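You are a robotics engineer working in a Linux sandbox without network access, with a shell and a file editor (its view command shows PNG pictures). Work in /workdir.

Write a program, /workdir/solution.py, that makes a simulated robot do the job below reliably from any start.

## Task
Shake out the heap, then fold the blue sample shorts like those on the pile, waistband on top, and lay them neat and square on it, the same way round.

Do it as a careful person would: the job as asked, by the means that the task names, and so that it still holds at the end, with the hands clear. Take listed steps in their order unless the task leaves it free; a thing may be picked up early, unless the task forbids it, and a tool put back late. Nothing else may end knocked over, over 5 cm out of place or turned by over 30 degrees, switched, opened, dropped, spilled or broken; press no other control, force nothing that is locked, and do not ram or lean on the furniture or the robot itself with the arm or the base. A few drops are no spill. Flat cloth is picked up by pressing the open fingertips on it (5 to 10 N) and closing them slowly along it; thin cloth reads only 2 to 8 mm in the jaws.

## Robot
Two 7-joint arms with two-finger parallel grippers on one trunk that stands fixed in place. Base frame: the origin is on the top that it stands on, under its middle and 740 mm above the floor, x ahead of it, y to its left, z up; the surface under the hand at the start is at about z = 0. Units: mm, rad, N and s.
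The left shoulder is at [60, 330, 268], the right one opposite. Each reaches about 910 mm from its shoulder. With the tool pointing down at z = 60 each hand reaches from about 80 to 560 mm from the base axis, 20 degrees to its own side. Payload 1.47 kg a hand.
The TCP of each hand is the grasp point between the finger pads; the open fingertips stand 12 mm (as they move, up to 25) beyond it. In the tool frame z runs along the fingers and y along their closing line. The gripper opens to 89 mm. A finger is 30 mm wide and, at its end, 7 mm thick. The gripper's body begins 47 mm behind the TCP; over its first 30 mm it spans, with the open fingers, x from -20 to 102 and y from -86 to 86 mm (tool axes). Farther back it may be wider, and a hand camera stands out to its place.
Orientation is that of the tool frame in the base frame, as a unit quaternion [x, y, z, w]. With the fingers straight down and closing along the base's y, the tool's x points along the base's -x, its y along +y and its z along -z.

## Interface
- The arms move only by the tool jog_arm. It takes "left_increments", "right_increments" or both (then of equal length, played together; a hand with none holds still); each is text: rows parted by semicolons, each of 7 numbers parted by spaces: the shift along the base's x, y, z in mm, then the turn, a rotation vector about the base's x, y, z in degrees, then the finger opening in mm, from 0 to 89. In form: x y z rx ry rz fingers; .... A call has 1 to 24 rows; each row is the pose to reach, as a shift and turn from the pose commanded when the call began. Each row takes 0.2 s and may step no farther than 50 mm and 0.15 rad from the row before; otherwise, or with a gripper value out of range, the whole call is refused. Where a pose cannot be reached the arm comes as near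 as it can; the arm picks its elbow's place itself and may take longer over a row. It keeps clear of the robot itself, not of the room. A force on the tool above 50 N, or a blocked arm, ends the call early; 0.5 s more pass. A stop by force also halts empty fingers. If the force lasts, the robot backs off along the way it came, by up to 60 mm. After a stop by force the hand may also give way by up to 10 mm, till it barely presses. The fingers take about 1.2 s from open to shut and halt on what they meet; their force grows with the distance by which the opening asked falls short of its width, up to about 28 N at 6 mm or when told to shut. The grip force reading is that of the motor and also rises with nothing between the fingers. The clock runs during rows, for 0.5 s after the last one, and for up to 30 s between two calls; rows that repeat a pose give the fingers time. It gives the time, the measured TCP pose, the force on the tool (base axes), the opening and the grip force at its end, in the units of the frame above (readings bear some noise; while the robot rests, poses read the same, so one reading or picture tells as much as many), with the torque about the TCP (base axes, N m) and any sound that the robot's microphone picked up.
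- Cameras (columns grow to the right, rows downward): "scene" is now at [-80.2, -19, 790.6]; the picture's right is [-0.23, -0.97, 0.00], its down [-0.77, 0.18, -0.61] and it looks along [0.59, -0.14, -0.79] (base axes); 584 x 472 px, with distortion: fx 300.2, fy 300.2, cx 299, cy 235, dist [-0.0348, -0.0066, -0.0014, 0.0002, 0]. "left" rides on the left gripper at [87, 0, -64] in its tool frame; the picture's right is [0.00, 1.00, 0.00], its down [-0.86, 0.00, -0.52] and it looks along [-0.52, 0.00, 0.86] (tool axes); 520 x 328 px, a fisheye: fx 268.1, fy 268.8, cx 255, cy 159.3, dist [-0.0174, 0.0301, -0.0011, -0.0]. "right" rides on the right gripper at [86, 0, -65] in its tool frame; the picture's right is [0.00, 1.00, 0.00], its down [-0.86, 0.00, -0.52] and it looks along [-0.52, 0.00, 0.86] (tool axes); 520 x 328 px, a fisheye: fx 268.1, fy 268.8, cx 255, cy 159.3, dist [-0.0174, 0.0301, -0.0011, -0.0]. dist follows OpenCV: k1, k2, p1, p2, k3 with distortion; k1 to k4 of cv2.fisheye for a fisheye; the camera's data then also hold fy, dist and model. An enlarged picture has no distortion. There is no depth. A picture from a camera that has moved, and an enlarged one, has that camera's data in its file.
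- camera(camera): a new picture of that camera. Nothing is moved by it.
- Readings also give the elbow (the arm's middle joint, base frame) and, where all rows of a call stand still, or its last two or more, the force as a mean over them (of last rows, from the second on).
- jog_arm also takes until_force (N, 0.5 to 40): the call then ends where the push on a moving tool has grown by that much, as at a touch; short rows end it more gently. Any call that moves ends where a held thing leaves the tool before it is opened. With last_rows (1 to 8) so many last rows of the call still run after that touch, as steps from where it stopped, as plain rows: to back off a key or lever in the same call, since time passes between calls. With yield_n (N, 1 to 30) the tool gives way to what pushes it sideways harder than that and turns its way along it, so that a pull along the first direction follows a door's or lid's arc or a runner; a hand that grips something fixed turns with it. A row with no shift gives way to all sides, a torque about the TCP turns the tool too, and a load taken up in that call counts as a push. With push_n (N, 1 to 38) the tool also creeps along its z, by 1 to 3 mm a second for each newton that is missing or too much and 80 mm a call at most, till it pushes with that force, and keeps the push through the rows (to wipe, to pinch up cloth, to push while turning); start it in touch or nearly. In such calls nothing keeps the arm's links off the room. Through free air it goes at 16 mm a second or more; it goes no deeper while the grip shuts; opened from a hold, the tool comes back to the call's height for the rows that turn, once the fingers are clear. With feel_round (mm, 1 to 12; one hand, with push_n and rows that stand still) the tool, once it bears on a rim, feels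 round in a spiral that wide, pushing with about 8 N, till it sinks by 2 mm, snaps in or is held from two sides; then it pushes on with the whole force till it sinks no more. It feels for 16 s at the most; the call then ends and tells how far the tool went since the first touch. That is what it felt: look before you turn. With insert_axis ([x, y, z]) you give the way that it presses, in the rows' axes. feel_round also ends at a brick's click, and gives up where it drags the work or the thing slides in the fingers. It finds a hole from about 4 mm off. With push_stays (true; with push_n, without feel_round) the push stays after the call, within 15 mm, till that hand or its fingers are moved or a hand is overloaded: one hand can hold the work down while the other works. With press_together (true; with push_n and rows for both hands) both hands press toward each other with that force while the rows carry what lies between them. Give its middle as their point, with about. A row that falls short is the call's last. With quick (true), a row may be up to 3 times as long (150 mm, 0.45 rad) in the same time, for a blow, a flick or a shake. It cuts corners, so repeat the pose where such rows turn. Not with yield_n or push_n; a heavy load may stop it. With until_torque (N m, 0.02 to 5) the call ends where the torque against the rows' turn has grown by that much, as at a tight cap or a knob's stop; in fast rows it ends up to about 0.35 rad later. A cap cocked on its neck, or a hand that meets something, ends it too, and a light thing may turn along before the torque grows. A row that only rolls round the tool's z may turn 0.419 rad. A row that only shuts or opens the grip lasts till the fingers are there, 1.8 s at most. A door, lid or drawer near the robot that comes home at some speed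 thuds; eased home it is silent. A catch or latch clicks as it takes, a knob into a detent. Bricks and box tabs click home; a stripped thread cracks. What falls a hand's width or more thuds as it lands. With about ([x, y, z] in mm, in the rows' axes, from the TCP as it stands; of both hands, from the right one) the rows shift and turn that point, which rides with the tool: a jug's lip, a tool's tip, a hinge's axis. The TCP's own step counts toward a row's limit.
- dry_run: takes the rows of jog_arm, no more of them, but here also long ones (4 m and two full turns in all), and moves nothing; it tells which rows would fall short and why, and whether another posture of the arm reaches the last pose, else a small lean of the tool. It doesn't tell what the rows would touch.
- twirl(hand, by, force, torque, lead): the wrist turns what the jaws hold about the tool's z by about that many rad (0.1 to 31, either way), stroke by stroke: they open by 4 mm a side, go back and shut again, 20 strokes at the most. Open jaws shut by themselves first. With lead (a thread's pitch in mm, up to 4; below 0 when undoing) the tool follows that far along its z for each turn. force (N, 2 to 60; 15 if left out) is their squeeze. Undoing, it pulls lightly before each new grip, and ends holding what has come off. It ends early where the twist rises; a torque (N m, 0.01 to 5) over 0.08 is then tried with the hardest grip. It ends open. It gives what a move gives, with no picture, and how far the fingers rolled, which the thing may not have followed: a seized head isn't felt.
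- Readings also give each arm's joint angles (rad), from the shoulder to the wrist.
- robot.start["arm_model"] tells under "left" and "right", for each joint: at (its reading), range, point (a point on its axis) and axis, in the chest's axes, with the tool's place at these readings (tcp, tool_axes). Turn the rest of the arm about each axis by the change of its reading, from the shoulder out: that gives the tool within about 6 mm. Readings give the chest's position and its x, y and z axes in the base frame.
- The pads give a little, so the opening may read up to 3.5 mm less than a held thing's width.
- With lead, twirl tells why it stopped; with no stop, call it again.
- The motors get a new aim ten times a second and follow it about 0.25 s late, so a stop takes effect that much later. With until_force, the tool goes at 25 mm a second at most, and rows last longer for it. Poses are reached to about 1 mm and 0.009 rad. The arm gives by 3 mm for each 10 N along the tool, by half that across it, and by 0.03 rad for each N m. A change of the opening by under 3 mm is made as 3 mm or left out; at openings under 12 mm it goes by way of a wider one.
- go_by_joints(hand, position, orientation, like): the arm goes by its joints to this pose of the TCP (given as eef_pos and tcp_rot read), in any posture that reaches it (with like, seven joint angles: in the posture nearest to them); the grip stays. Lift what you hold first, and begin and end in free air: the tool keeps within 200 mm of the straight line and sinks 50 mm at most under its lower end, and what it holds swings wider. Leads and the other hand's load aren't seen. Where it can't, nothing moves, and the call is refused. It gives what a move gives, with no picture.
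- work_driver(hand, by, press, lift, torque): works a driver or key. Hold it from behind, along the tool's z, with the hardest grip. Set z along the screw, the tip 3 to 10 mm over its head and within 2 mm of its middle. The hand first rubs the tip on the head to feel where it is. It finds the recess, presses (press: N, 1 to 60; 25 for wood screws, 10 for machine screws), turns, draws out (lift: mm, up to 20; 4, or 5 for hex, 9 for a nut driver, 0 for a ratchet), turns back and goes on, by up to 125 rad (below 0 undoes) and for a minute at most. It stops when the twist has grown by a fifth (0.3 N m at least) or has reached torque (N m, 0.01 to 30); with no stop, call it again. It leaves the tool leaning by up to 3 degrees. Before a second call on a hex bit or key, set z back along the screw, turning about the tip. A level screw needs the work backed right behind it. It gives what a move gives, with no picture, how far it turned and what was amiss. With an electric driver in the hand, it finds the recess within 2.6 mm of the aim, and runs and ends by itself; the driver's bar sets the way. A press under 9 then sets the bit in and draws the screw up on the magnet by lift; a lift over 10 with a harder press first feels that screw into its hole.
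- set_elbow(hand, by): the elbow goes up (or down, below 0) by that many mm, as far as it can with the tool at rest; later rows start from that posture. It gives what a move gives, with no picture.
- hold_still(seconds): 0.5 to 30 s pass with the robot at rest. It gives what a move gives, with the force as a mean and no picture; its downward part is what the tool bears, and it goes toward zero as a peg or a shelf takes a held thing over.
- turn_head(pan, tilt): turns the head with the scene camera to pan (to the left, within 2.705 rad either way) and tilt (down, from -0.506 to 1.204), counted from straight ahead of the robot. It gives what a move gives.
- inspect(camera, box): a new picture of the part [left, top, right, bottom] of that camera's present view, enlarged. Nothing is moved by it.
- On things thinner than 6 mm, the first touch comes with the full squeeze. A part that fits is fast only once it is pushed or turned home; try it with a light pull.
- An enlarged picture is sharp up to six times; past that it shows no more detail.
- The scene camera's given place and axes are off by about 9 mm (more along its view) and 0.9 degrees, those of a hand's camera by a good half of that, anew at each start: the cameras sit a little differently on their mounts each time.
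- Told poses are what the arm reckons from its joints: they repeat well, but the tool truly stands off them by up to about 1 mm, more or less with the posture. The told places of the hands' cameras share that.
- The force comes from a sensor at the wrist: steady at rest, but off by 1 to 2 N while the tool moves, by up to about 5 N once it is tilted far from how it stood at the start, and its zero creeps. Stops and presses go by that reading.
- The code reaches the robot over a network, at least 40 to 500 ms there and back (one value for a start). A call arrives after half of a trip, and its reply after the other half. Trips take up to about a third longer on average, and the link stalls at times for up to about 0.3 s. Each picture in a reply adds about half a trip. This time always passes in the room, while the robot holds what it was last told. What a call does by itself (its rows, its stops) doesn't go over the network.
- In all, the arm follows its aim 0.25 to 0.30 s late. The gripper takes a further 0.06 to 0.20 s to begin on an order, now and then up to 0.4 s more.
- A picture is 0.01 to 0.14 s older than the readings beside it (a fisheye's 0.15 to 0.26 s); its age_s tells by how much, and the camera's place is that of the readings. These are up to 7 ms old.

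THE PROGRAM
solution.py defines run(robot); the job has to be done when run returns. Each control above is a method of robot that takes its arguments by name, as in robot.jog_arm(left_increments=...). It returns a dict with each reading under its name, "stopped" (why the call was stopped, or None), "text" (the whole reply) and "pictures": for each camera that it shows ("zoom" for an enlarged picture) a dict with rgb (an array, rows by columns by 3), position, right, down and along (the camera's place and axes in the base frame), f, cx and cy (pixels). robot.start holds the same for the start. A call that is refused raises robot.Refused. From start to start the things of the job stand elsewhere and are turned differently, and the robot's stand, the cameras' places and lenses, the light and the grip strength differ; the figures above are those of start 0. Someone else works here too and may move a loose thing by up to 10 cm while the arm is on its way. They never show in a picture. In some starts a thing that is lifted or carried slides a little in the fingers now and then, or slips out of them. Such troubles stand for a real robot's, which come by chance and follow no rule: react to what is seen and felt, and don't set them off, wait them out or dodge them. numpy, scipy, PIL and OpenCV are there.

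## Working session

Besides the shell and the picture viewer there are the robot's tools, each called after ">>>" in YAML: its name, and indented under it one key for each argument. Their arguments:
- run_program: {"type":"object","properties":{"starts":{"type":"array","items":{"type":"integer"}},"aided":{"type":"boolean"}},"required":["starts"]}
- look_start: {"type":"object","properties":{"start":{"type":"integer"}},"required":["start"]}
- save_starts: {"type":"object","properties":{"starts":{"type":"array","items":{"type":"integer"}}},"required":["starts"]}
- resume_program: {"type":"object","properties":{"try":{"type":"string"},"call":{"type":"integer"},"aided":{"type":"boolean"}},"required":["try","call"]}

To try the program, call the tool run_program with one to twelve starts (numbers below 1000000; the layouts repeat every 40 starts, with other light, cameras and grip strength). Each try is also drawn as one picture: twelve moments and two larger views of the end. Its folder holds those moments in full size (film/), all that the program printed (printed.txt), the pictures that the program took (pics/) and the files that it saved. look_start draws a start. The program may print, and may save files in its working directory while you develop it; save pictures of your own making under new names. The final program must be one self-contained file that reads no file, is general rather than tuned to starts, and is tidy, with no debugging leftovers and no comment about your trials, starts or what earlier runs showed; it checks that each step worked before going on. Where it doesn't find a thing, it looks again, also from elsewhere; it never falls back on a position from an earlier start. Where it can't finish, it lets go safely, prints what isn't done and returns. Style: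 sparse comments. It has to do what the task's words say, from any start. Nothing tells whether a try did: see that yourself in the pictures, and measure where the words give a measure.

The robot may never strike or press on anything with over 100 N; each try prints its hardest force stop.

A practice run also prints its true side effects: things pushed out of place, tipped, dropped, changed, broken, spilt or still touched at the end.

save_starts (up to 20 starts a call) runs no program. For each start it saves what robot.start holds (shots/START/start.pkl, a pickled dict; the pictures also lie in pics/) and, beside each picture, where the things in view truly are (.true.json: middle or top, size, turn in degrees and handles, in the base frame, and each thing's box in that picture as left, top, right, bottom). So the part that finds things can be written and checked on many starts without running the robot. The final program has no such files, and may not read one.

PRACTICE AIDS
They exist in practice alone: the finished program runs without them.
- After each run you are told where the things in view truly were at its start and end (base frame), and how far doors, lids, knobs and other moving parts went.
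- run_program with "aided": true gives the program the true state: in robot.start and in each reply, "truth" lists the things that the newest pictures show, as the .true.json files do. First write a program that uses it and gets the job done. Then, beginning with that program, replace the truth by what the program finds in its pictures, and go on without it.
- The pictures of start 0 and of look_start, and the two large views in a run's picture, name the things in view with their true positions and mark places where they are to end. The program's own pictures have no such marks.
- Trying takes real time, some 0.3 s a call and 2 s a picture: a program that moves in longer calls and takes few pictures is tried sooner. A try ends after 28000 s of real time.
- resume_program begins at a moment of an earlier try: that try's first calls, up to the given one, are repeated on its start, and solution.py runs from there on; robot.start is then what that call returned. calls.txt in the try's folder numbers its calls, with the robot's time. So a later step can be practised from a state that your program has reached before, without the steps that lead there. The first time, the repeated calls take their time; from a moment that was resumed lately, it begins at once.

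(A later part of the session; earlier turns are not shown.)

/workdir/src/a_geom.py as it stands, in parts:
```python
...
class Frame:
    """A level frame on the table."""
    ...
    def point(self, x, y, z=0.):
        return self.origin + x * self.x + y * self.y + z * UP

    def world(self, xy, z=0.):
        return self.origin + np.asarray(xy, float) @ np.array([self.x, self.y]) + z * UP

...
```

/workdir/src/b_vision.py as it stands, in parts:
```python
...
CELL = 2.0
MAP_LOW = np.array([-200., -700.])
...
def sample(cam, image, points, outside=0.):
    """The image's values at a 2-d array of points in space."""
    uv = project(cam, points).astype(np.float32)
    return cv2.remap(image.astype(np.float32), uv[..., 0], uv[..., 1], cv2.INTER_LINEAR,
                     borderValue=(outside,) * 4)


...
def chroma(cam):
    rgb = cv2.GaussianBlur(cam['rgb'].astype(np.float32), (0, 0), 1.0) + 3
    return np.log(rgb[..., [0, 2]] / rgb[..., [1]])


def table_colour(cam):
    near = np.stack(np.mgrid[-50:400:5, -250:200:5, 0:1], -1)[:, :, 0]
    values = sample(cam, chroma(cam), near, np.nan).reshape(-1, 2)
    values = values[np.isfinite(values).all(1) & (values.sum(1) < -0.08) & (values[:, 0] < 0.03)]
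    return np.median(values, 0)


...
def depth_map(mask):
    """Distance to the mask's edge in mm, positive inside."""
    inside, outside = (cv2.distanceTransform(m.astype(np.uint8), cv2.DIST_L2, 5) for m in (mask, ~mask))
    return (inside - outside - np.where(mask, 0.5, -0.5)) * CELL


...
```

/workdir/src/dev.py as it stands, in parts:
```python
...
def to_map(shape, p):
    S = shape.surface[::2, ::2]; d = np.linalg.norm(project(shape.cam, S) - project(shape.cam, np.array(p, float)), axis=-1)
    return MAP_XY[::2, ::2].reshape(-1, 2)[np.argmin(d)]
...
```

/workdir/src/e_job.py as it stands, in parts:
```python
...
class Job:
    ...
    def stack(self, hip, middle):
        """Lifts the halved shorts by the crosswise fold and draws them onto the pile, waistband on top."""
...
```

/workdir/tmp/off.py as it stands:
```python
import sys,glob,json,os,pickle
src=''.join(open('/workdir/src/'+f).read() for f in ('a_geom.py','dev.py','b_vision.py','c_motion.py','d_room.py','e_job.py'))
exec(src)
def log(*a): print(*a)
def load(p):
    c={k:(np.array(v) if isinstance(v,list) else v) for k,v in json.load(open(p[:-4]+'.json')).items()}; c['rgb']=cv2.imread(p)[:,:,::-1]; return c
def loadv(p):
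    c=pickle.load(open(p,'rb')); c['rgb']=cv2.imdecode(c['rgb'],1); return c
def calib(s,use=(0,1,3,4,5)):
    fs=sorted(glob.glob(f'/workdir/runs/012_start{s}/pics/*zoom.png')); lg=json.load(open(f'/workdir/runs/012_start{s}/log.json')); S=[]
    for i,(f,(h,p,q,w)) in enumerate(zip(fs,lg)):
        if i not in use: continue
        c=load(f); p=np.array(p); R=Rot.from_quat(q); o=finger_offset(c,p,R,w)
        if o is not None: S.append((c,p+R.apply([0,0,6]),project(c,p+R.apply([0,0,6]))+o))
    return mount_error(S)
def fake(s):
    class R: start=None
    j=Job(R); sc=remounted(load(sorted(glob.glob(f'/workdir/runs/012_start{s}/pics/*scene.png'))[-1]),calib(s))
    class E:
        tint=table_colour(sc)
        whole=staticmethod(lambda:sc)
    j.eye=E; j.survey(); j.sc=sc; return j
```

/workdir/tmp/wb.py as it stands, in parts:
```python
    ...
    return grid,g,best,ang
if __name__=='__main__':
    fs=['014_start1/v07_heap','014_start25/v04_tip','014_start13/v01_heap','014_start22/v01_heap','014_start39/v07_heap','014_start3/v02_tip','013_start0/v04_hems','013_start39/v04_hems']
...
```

View /workdir/tmp/a.jpg

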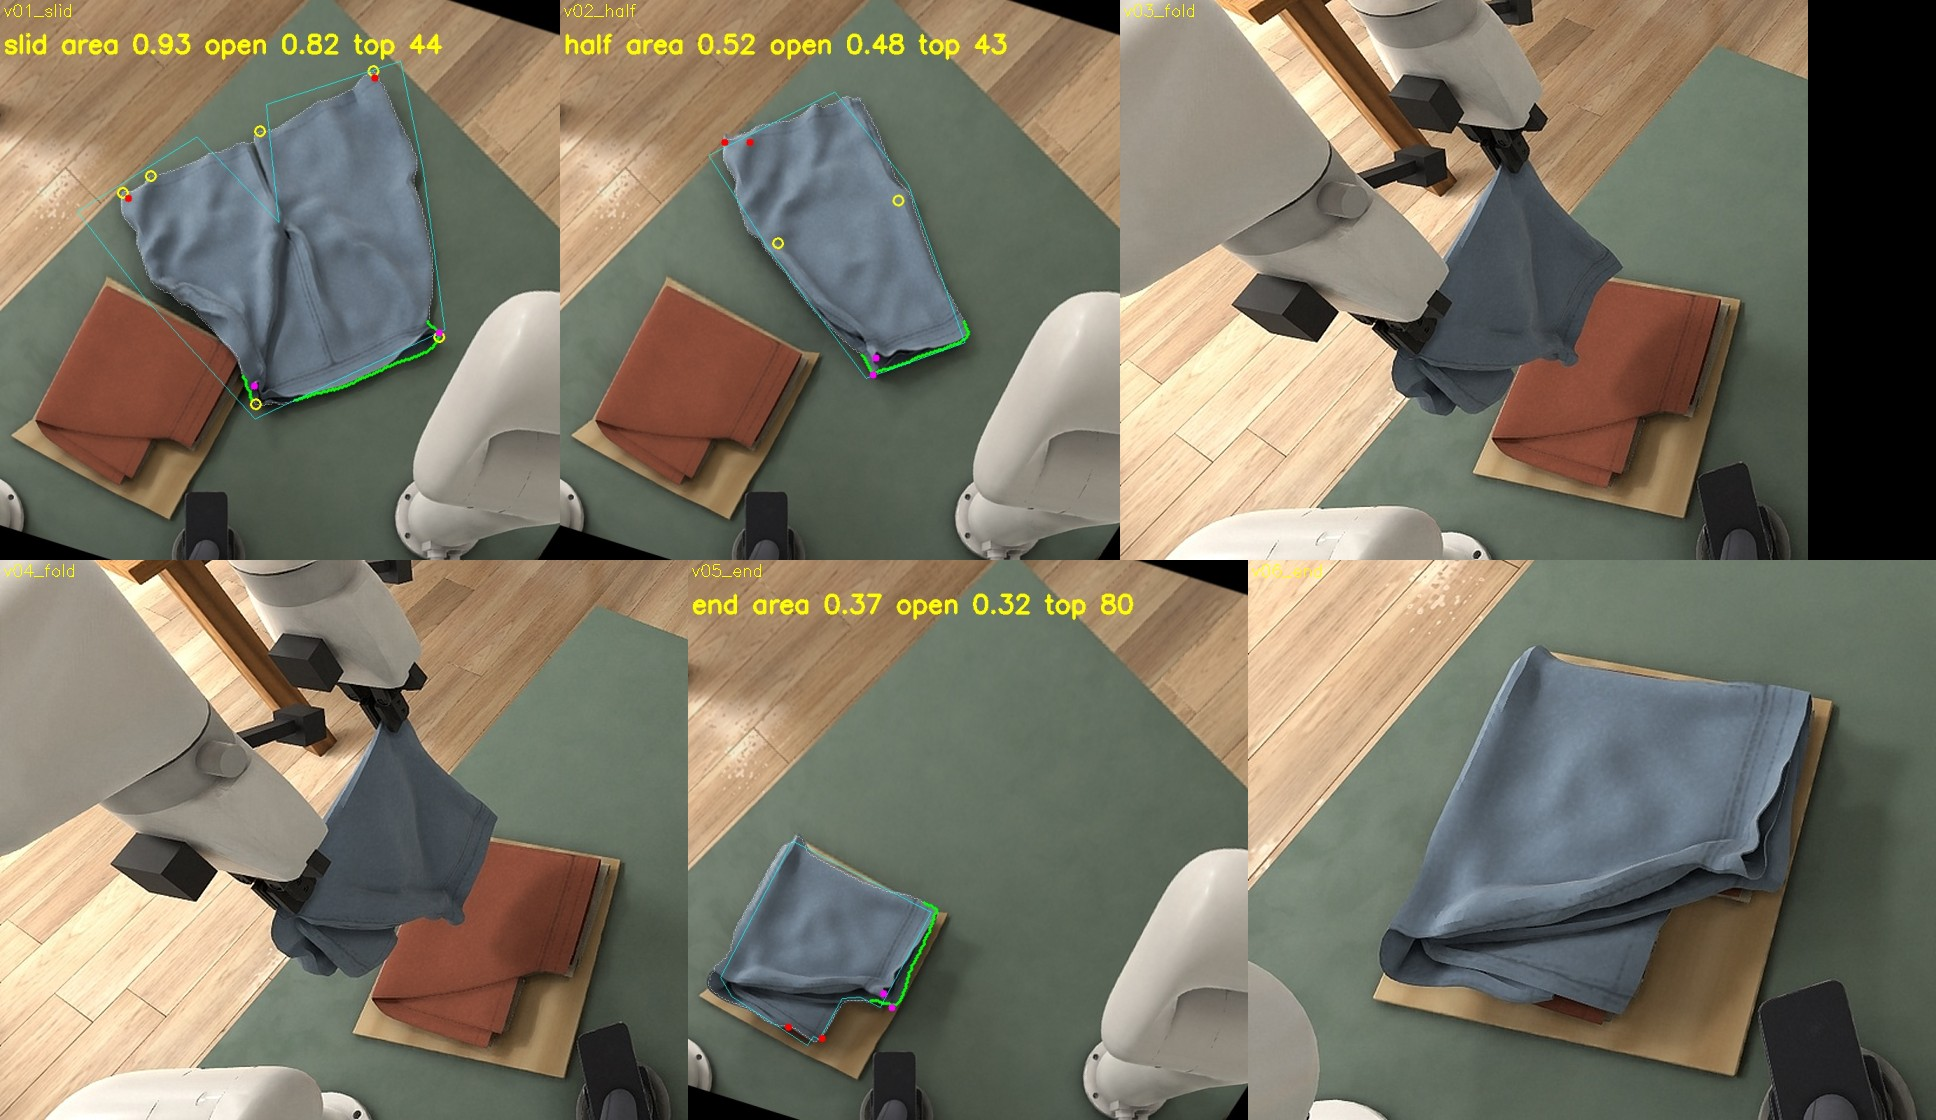

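```bash
cd /workdir; grep truth runs/024_start0/log.txt | tail -1; python3 - <<'E'
import pickle
d=pickle.load(open('runs/024_start0/v05_end.pkl','rb')); print(d['truth'])
E
cat > tmp/pr.py <<'E'
exec(open('/workdir/tmp/off.py').read())
np.set_printoptions(precision=0,suppress=True,linewidth=250)
d=pickle.load(open('runs/021_start0/v01_flat.pkl','rb')); dec=lambda c:{**c,'rgb':cv2.imdecode(c['rgb'],1)}
t=dec(d['tiles'][3])
g=np.stack(np.mgrid[-20:230:0.5,-140:140:0.5],-1)
f=Frame((265,-200),25)
im=np.log(sample(t,t['rgb'].sum(-1)+10.,f.world(g,6),10))
hp=im-cv2.GaussianBlur(im,(0,0),6)
cv2.imwrite('tmp/a.jpg',cv2.resize(np.clip(128+hp*1200,0,255).astype(np.uint8),None,fx=2,fy=2))
print((hp[40:140,220:240].mean(1)*1000)); print((hp[200:220,280:340].mean(0)*1000))
E
python3 tmp/pr.py
```

```text
   truth open 0.32 top 80.0 corners [[133, 158, 42], [117, 110, 40], [166, 10, 18], [168, 17, 77]] neck [289.0, -56.0, 59.0]
{'name': 'blue sample shorts', 'centre': [250.0, 108.0, 49.0], 'corners': [[387.0, 132.0, 64.0], [174.0, 258.0, 48.0], [109.0, 119.0, 36.0], [289.0, -56.0, 59.0]], 'top_z': 80.0, 'own_corners': [[133.0, 158.0, 42.0], [117.0, 110.0, 40.0], [166.0, 10.0, 18.0], [168.0, 17.0, 77.0]], 'lies_open': 0.32, 'neck': [289.0, -56.0, 59.0]}
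[ -10.  -36.  -55.  -41.  -23.   -2.   10.   10.    9.    9.    9.   10.   11.   10.    9.    9.   13.   16.   17.   18.   21.   23.   21.    3.  -23.  -54.  -81.  -65.  -22.   11.   45.   60.   43.   26.    2.  -24.  -38.  -56.  -83. -108.  -99.
  -50.   -2.   45.   66.   48.   28.    3.  -15.   -8.   -0.    6.   12.   11.    6.    5.    5.    6.   13.   19.   23.   22.   17.   11.    4.    0.   -3.   -4.   -5.   -6.   -1.    3.   11.   16.   15.   10.    4.    3.    2.   -1.    3.    7.
    5.    2.   -3.   -4.   -8.   -9.   -7.   -6.   -4.   -7.   -6.   -2.   -0.   -1.    1.    5.    1.    0.]
[   6.    7.    6.    1.    2.    5.    4.    3.    7.   12.   11.   13.   13.   12.   13.    8.   -1.   -9.  -10.   -7.   -4.    3.    8.   16.   28.   44.   51.   32.  -15.  -72. -117. -124.  -83.  -32.    7.   30.   38.   43.   51.   52.   36.
    6.  -26.  -56.  -60.  -36.   -8.   18.   32.   30.   24.   18.   12.   12.   12.   12.   11.    8.    8.    3.]
```

View /workdir/tmp/a.jpg

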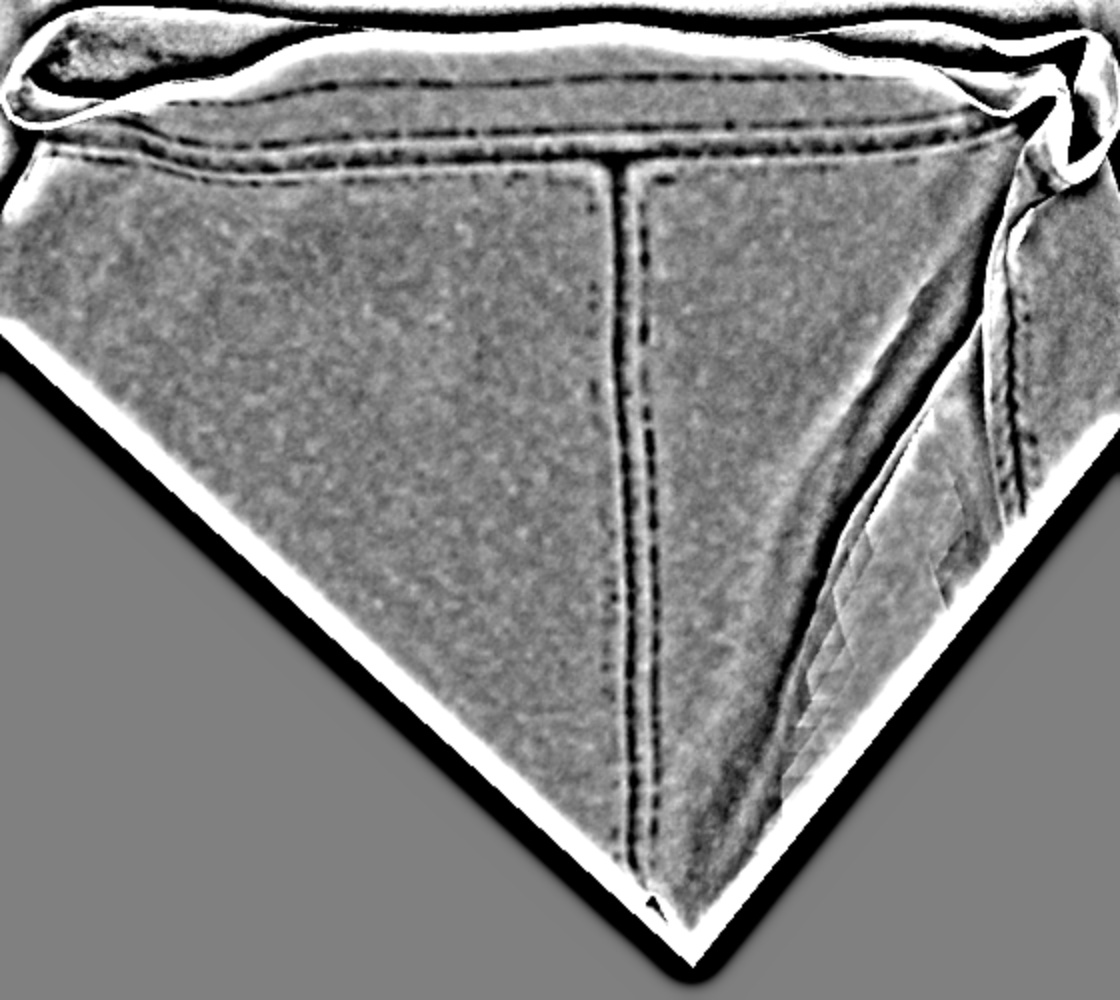

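```bash
cd /workdir; cat > tmp/st.py <<'E'
exec(open('/workdir/tmp/off.py').read())
FINE = 0.8

class Stitches:
    """The cloth's surface at FINE mm a pixel, for finding the thin dark lines of its seams."""

    def __init__(self, tiles, surface, mask):
        low, high = np.argwhere(mask).min(0), np.argwhere(mask).max(0) + 1
        crop = np.s_[low[0]:high[0], low[1]:high[1]]

        def refined(image):
            return cv2.resize(image[crop].astype(np.float32), None, fx=CELL / FINE, fy=CELL / FINE)

        points, self.inside = refined(surface), refined(depth_map(mask) > 3)
        self.corner = MAP_LOW + low * CELL - (CELL - FINE) / 2
        self.grey, best = np.zeros((2, *self.inside.shape), np.float32)
        for cam in tiles:
            grey = np.log(cam['rgb'].sum(-1, dtype=np.float32) + 10)
            border = cv2.distanceTransform(np.pad(np.ones(np.array(grey.shape) - 2, np.uint8), 1), cv2.DIST_L1, 3)
            value, weight = np.moveaxis(sample(cam, np.dstack([grey - cv2.GaussianBlur(grey, (0, 0), 12), border]), points), -1, 0)
            self.grey, best = np.where(weight > best, value, self.grey), np.maximum(weight, best)

    def lines(self, frame, low, size):
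        """How much darker than both their sides the lines along the frame's y are, over a rectangle in it."""
        offset = (frame.point(*low)[:2] - self.corner) / FINE
        warp = np.column_stack([frame.y[:2], frame.x[:2], offset])[::-1]
        grey, inside = (cv2.warpAffine(image, warp, (int(size[1] / FINE), int(size[0] / FINE)),
                                       flags=cv2.INTER_LINEAR | cv2.WARP_INVERSE_MAP) for image in (self.grey, self.inside))
        grey = cv2.GaussianBlur(grey, (0, 0), sigmaX=6 / FINE, sigmaY=0.8 / FINE)
        before, after = np.roll(grey, 3, 0), np.roll(grey, -3, 0)
        return np.clip(np.minimum(before, after) - grey, 0, 0.05) * inside, np.abs(after - before)

    def waistband(self):
        """Points on the waistband's edge: where a single seam runs between it and a double one."""
        size = np.hypot(*self.grey.shape) * FINE
        middle = self.corner + np.array(self.grey.shape) * FINE / 2
        found = []
        for yaw in range(0, 180, 10):
            frame = Frame(middle, yaw)
            dip, slope = (a[:, ::5] for a in self.lines(frame, (-size / 2, -size / 2), (size, size)))
            wide = maximum_filter1d(dip, 3, axis=0)
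            for side in (1, -1):
                for scale in (0.72, 0.86, 1, 1.15):
                    def out(image, mm):
                        return np.roll(image, side * round(mm * scale / FINE), 0)
                    score = np.minimum(np.minimum(dip / 1.5, out(wide, 6)), 1.3*out(wide, 21))
                    score -= A * np.maximum(out(slope, 13.5), out(slope, -11)) + B*out(wide,13.5)
                    rows, cols = np.nonzero(score > T)
                    xy = np.column_stack([rows * FINE - side * 35 * scale, cols * 5 * FINE]) - size / 2
                    found.append(np.column_stack([frame.world(xy)[:, :2], score[rows, cols], frame.world(xy+[side*35*scale,0])[:,:2]]))
        return np.vstack(found)
A,B,T=0.15,0.5,0.008
dec=lambda c:{**c,'rgb':cv2.imdecode(c['rgb'],1)}
def get(f):
    d=pickle.load(open(f,'rb')); mask=np.unpackbits(d['mask'])[:560*650].reshape(560,650)>0
    S=d['surface']; ij=np.indices((560,650))/4
    surface=np.dstack([map_coordinates(S[...,k],ij,order=1,mode='nearest') for k in range(3)])
    return d,mask,surface,[dec(t) for t in d['tiles']]
if __name__=='__main__':
    fs=sorted(glob.glob('/workdir/runs/015_*/v*.pkl'))[int(sys.argv[1]):int(sys.argv[2])]; ims=[]
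    for f in fs:
        d,mask,surface,tiles=get(f); t=_time.time()
        st=Stitches(tiles,surface,mask); b=st.waistband(); print(f[-28:],len(b),'%.2f'%(_time.time()-t))
        im=cv2.cvtColor(np.clip(128+st.grey*600,0,255).astype(np.uint8)*(st.inside>0),cv2.COLOR_GRAY2BGR)
        px=lambda p:tuple(int(v) for v in ((np.array(p[:2])-st.corner)/FINE)[::-1])
        for p in b: cv2.circle(im,px(p[3:]),2,(0,255,255) if p[2]<0.014 else (0,0,255),-1); cv2.circle(im,px(p),2,(0,255,0),-1)
        class Sh: pass
        sh=Sh(); sh.surface=surface; sh.cam=dec(d['cam']); tr=d['truth']
        for p in (tr['own_corners'][2],tr['neck'],tr['own_corners'][3]): cv2.circle(im,px(to_map(sh,p)),9,(255,0,255),3)
        k=400/max(im.shape); im=cv2.resize(im,None,fx=k,fy=k,interpolation=cv2.INTER_AREA)
        im=np.pad(im,((0,400-im.shape[0]),(0,400-im.shape[1]),(0,0))); cv2.putText(im,f.split('start')[1][:-4],(3,14),0,0.5,(0,255,255),1); ims.append(im)
    ims+=[ims[0]*0]*(-len(ims)%5)
    cv2.imwrite('/workdir/tmp/a.jpg',np.vstack([np.hstack(ims[i:i+5]) for i in range(0,len(ims),5)]),[1,90])
E
python3 tmp/st.py 0 20
```

```text
/runs/015_start0/v01_lie.pkl 87 0.17
/runs/015_start0/v02_lie.pkl 108 0.19
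runs/015_start0/v03_hang.pkl 387 0.31
/runs/015_start0/v04_lie.pkl 469 0.30
runs/015_start0/v05_hang.pkl 362 0.53
runs/015_start0/v06_flat.pkl 479 0.34
/runs/015_start1/v01_lie.pkl 258 0.15
/runs/015_start1/v02_lie.pkl 273 0.15
/runs/015_start1/v03_lie.pkl 0 0.14
runs/015_start1/v04_hang.pkl 138 0.26
/runs/015_start1/v05_lie.pkl 182 0.32
runs/015_start1/v06_hang.pkl 303 0.35
/runs/015_start1/v07_lie.pkl 166 0.27
runs/015_start1/v08_hang.pkl 38 0.26
/runs/015_start1/v09_lie.pkl 227 0.31
/runs/015_start1/v10_lie.pkl 80 0.20
runs/015_start1/v11_hang.pkl 23 0.51
runs/015_start13/v01_lie.pkl 209 0.14
runs/015_start13/v02_lie.pkl 150 0.22
uns/015_start13/v03_hang.pkl 23 0.35
```

View /workdir/tmp/a.jpg

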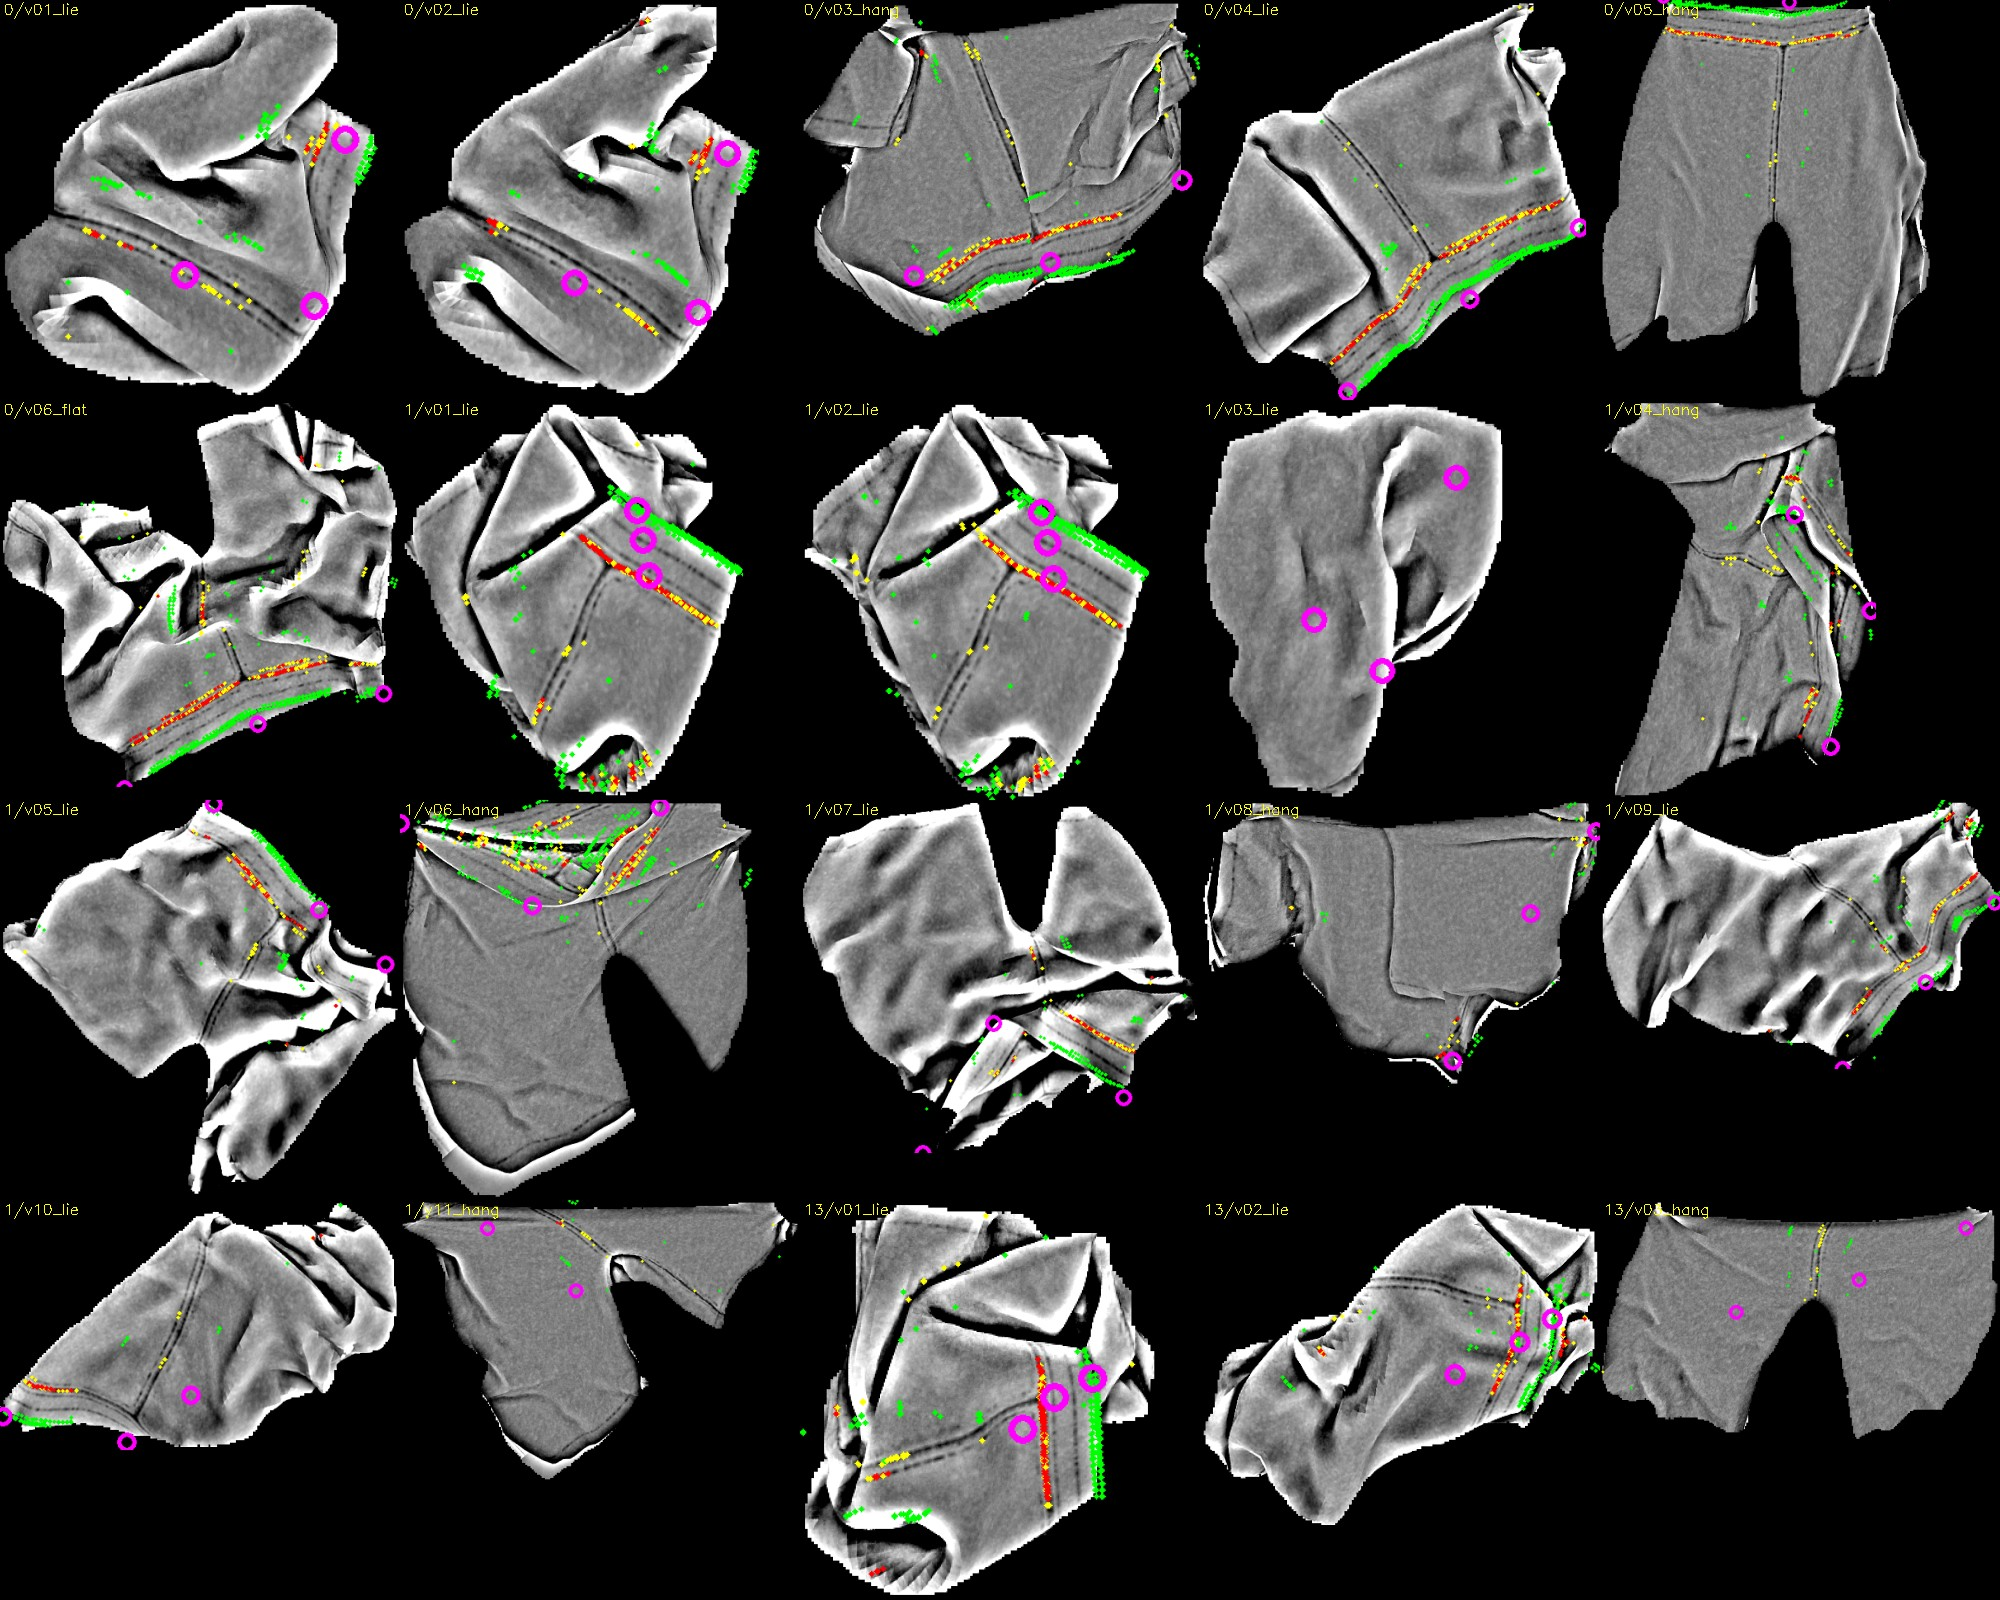

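```bash
cd /workdir; python3 tmp/st.py 20 45 >/dev/null; cp tmp/a.jpg tmp/b.jpg;  python3 tmp/st.py 45 67 > /dev/null
```

```text
(no output)
```

View /workdir/tmp/b.jpg

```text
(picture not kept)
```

View /workdir/tmp/a.jpg

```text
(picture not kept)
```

```bash
cd /workdir; cat > tmp/hc.py <<'E'
exec(open('/workdir/tmp/st.py').read().split("if __name__")[0])
np.set_printoptions(precision=2,suppress=True,linewidth=200)
ims=[]
for s in (0,1,13,22,25,3,39,5):
    dd=f'/workdir/runs/015_start{s}'; tint=table_colour(load(sorted(glob.glob(dd+'/pics/*scene.png'))[1]))
    ref=None
    for f in sorted(glob.glob(dd+'/v*.pkl')):
        d,mask,surface,tiles=get(f); cam=dec(d['cam']); c=sample(cam,chroma(cam)-tint,surface)
        core=depth_map(mask)>8
        if ref is None: ref=np.median(c[core],0); print(s,'tint',tint,'ref',ref)
        if 'hang' in f:
            print('   ',f[-12:],np.percentile(c[core],[3,25,50,97],axis=0).T.ravel())
            if len(ims)<20:
                cc=chroma(cam)-tint; r,b=cc[...,0],cc[...,1]
                old=(r<0.06)&(b>0.115); new=old&(b-r>0.6*(ref[1]-ref[0]))&(r<ref[0]+0.09)
                im=cam['rgb'][...,::-1].copy(); im[old&~new]=(0,0,255); im[new]=im[new]//2+np.uint8([100,60,0]); ims.append(cv2.resize(im,(380,310)))
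cv2.imwrite('/workdir/tmp/a.jpg',np.vstack([np.hstack(ims[i:i+5]) for i in range(0,20,5)]),[1,90])
E
python3 tmp/hc.py
```

```text
0 tint [-0.1  -0.15] ref [-0.02  0.24]
    v03_hang.pkl [-0.03 -0.01 -0.01  0.01  0.2   0.21  0.22  0.24]
    v05_hang.pkl [-0.03 -0.01 -0.    0.02  0.2   0.21  0.21  0.24]
1 tint [-0.12 -0.12] ref [0.   0.24]
    v04_hang.pkl [-0.04 -0.02 -0.01  0.02  0.21  0.22  0.22  0.25]
    v06_hang.pkl [-0.03 -0.02 -0.01  0.02  0.2   0.21  0.22  0.24]
    v08_hang.pkl [-0.04 -0.01 -0.01  0.02  0.2   0.21  0.22  0.24]
    v11_hang.pkl [-0.02 -0.01 -0.01  0.02  0.2   0.21  0.22  0.23]
13 tint [-0.11 -0.16] ref [-0.01  0.23]
    v03_hang.pkl [-0.02 -0.    0.    0.03  0.18  0.2   0.2   0.22]
    v06_hang.pkl [-0.02 -0.01  0.    0.03  0.19  0.2   0.21  0.22]
    v09_hang.pkl [-0.05 -0.01 -0.    0.03  0.19  0.21  0.21  0.24]
    v11_hang.pkl [-0.03 -0.01 -0.    0.02  0.18  0.2   0.21  0.23]
22 tint [-0.14 -0.15] ref [-0.01  0.23]
    v04_hang.pkl [-0.02 -0.01  0.    0.04  0.19  0.21  0.22  0.24]
    v07_hang.pkl [-0.03 -0.01  0.    0.04  0.18  0.2   0.21  0.23]
25 tint [-0.09 -0.18] ref [-0.01  0.24]
    v02_hang.pkl [-0.04 -0.01 -0.01  0.01  0.2   0.21  0.22  0.24]
    v04_hang.pkl [-0.02 -0.01 -0.    0.03  0.19  0.21  0.21  0.23]
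    v06_hang.pkl [-0.03 -0.01 -0.    0.03  0.19  0.21  0.22  0.24]
    v08_hang.pkl [-0.02 -0.01 -0.    0.04  0.19  0.21  0.21  0.23]
3 tint [-0.12 -0.17] ref [-0.01  0.24]
    v03_hang.pkl [-0.03 -0.01 -0.    0.02  0.19  0.2   0.21  0.23]
39 tint [-0.09 -0.19] ref [-0.01  0.24]
    v02_hang.pkl [-0.03 -0.02 -0.01  0.02  0.2   0.21  0.22  0.24]
    v04_hang.pkl [-0.04 -0.02 -0.01  0.02  0.2   0.21  0.22  0.24]
5 tint [-0.12 -0.14] ref [-0.02  0.25]
    v02_hang.pkl [-0.03 -0.01 -0.    0.03  0.2   0.22  0.22  0.25]
    v04_hang.pkl [-0.04 -0.02 -0.01  0.02  0.2   0.22  0.23  0.27]
    v10_hang.pkl [-0.03 -0.01 -0.    0.02  0.2   0.22  0.22  0.26]
```

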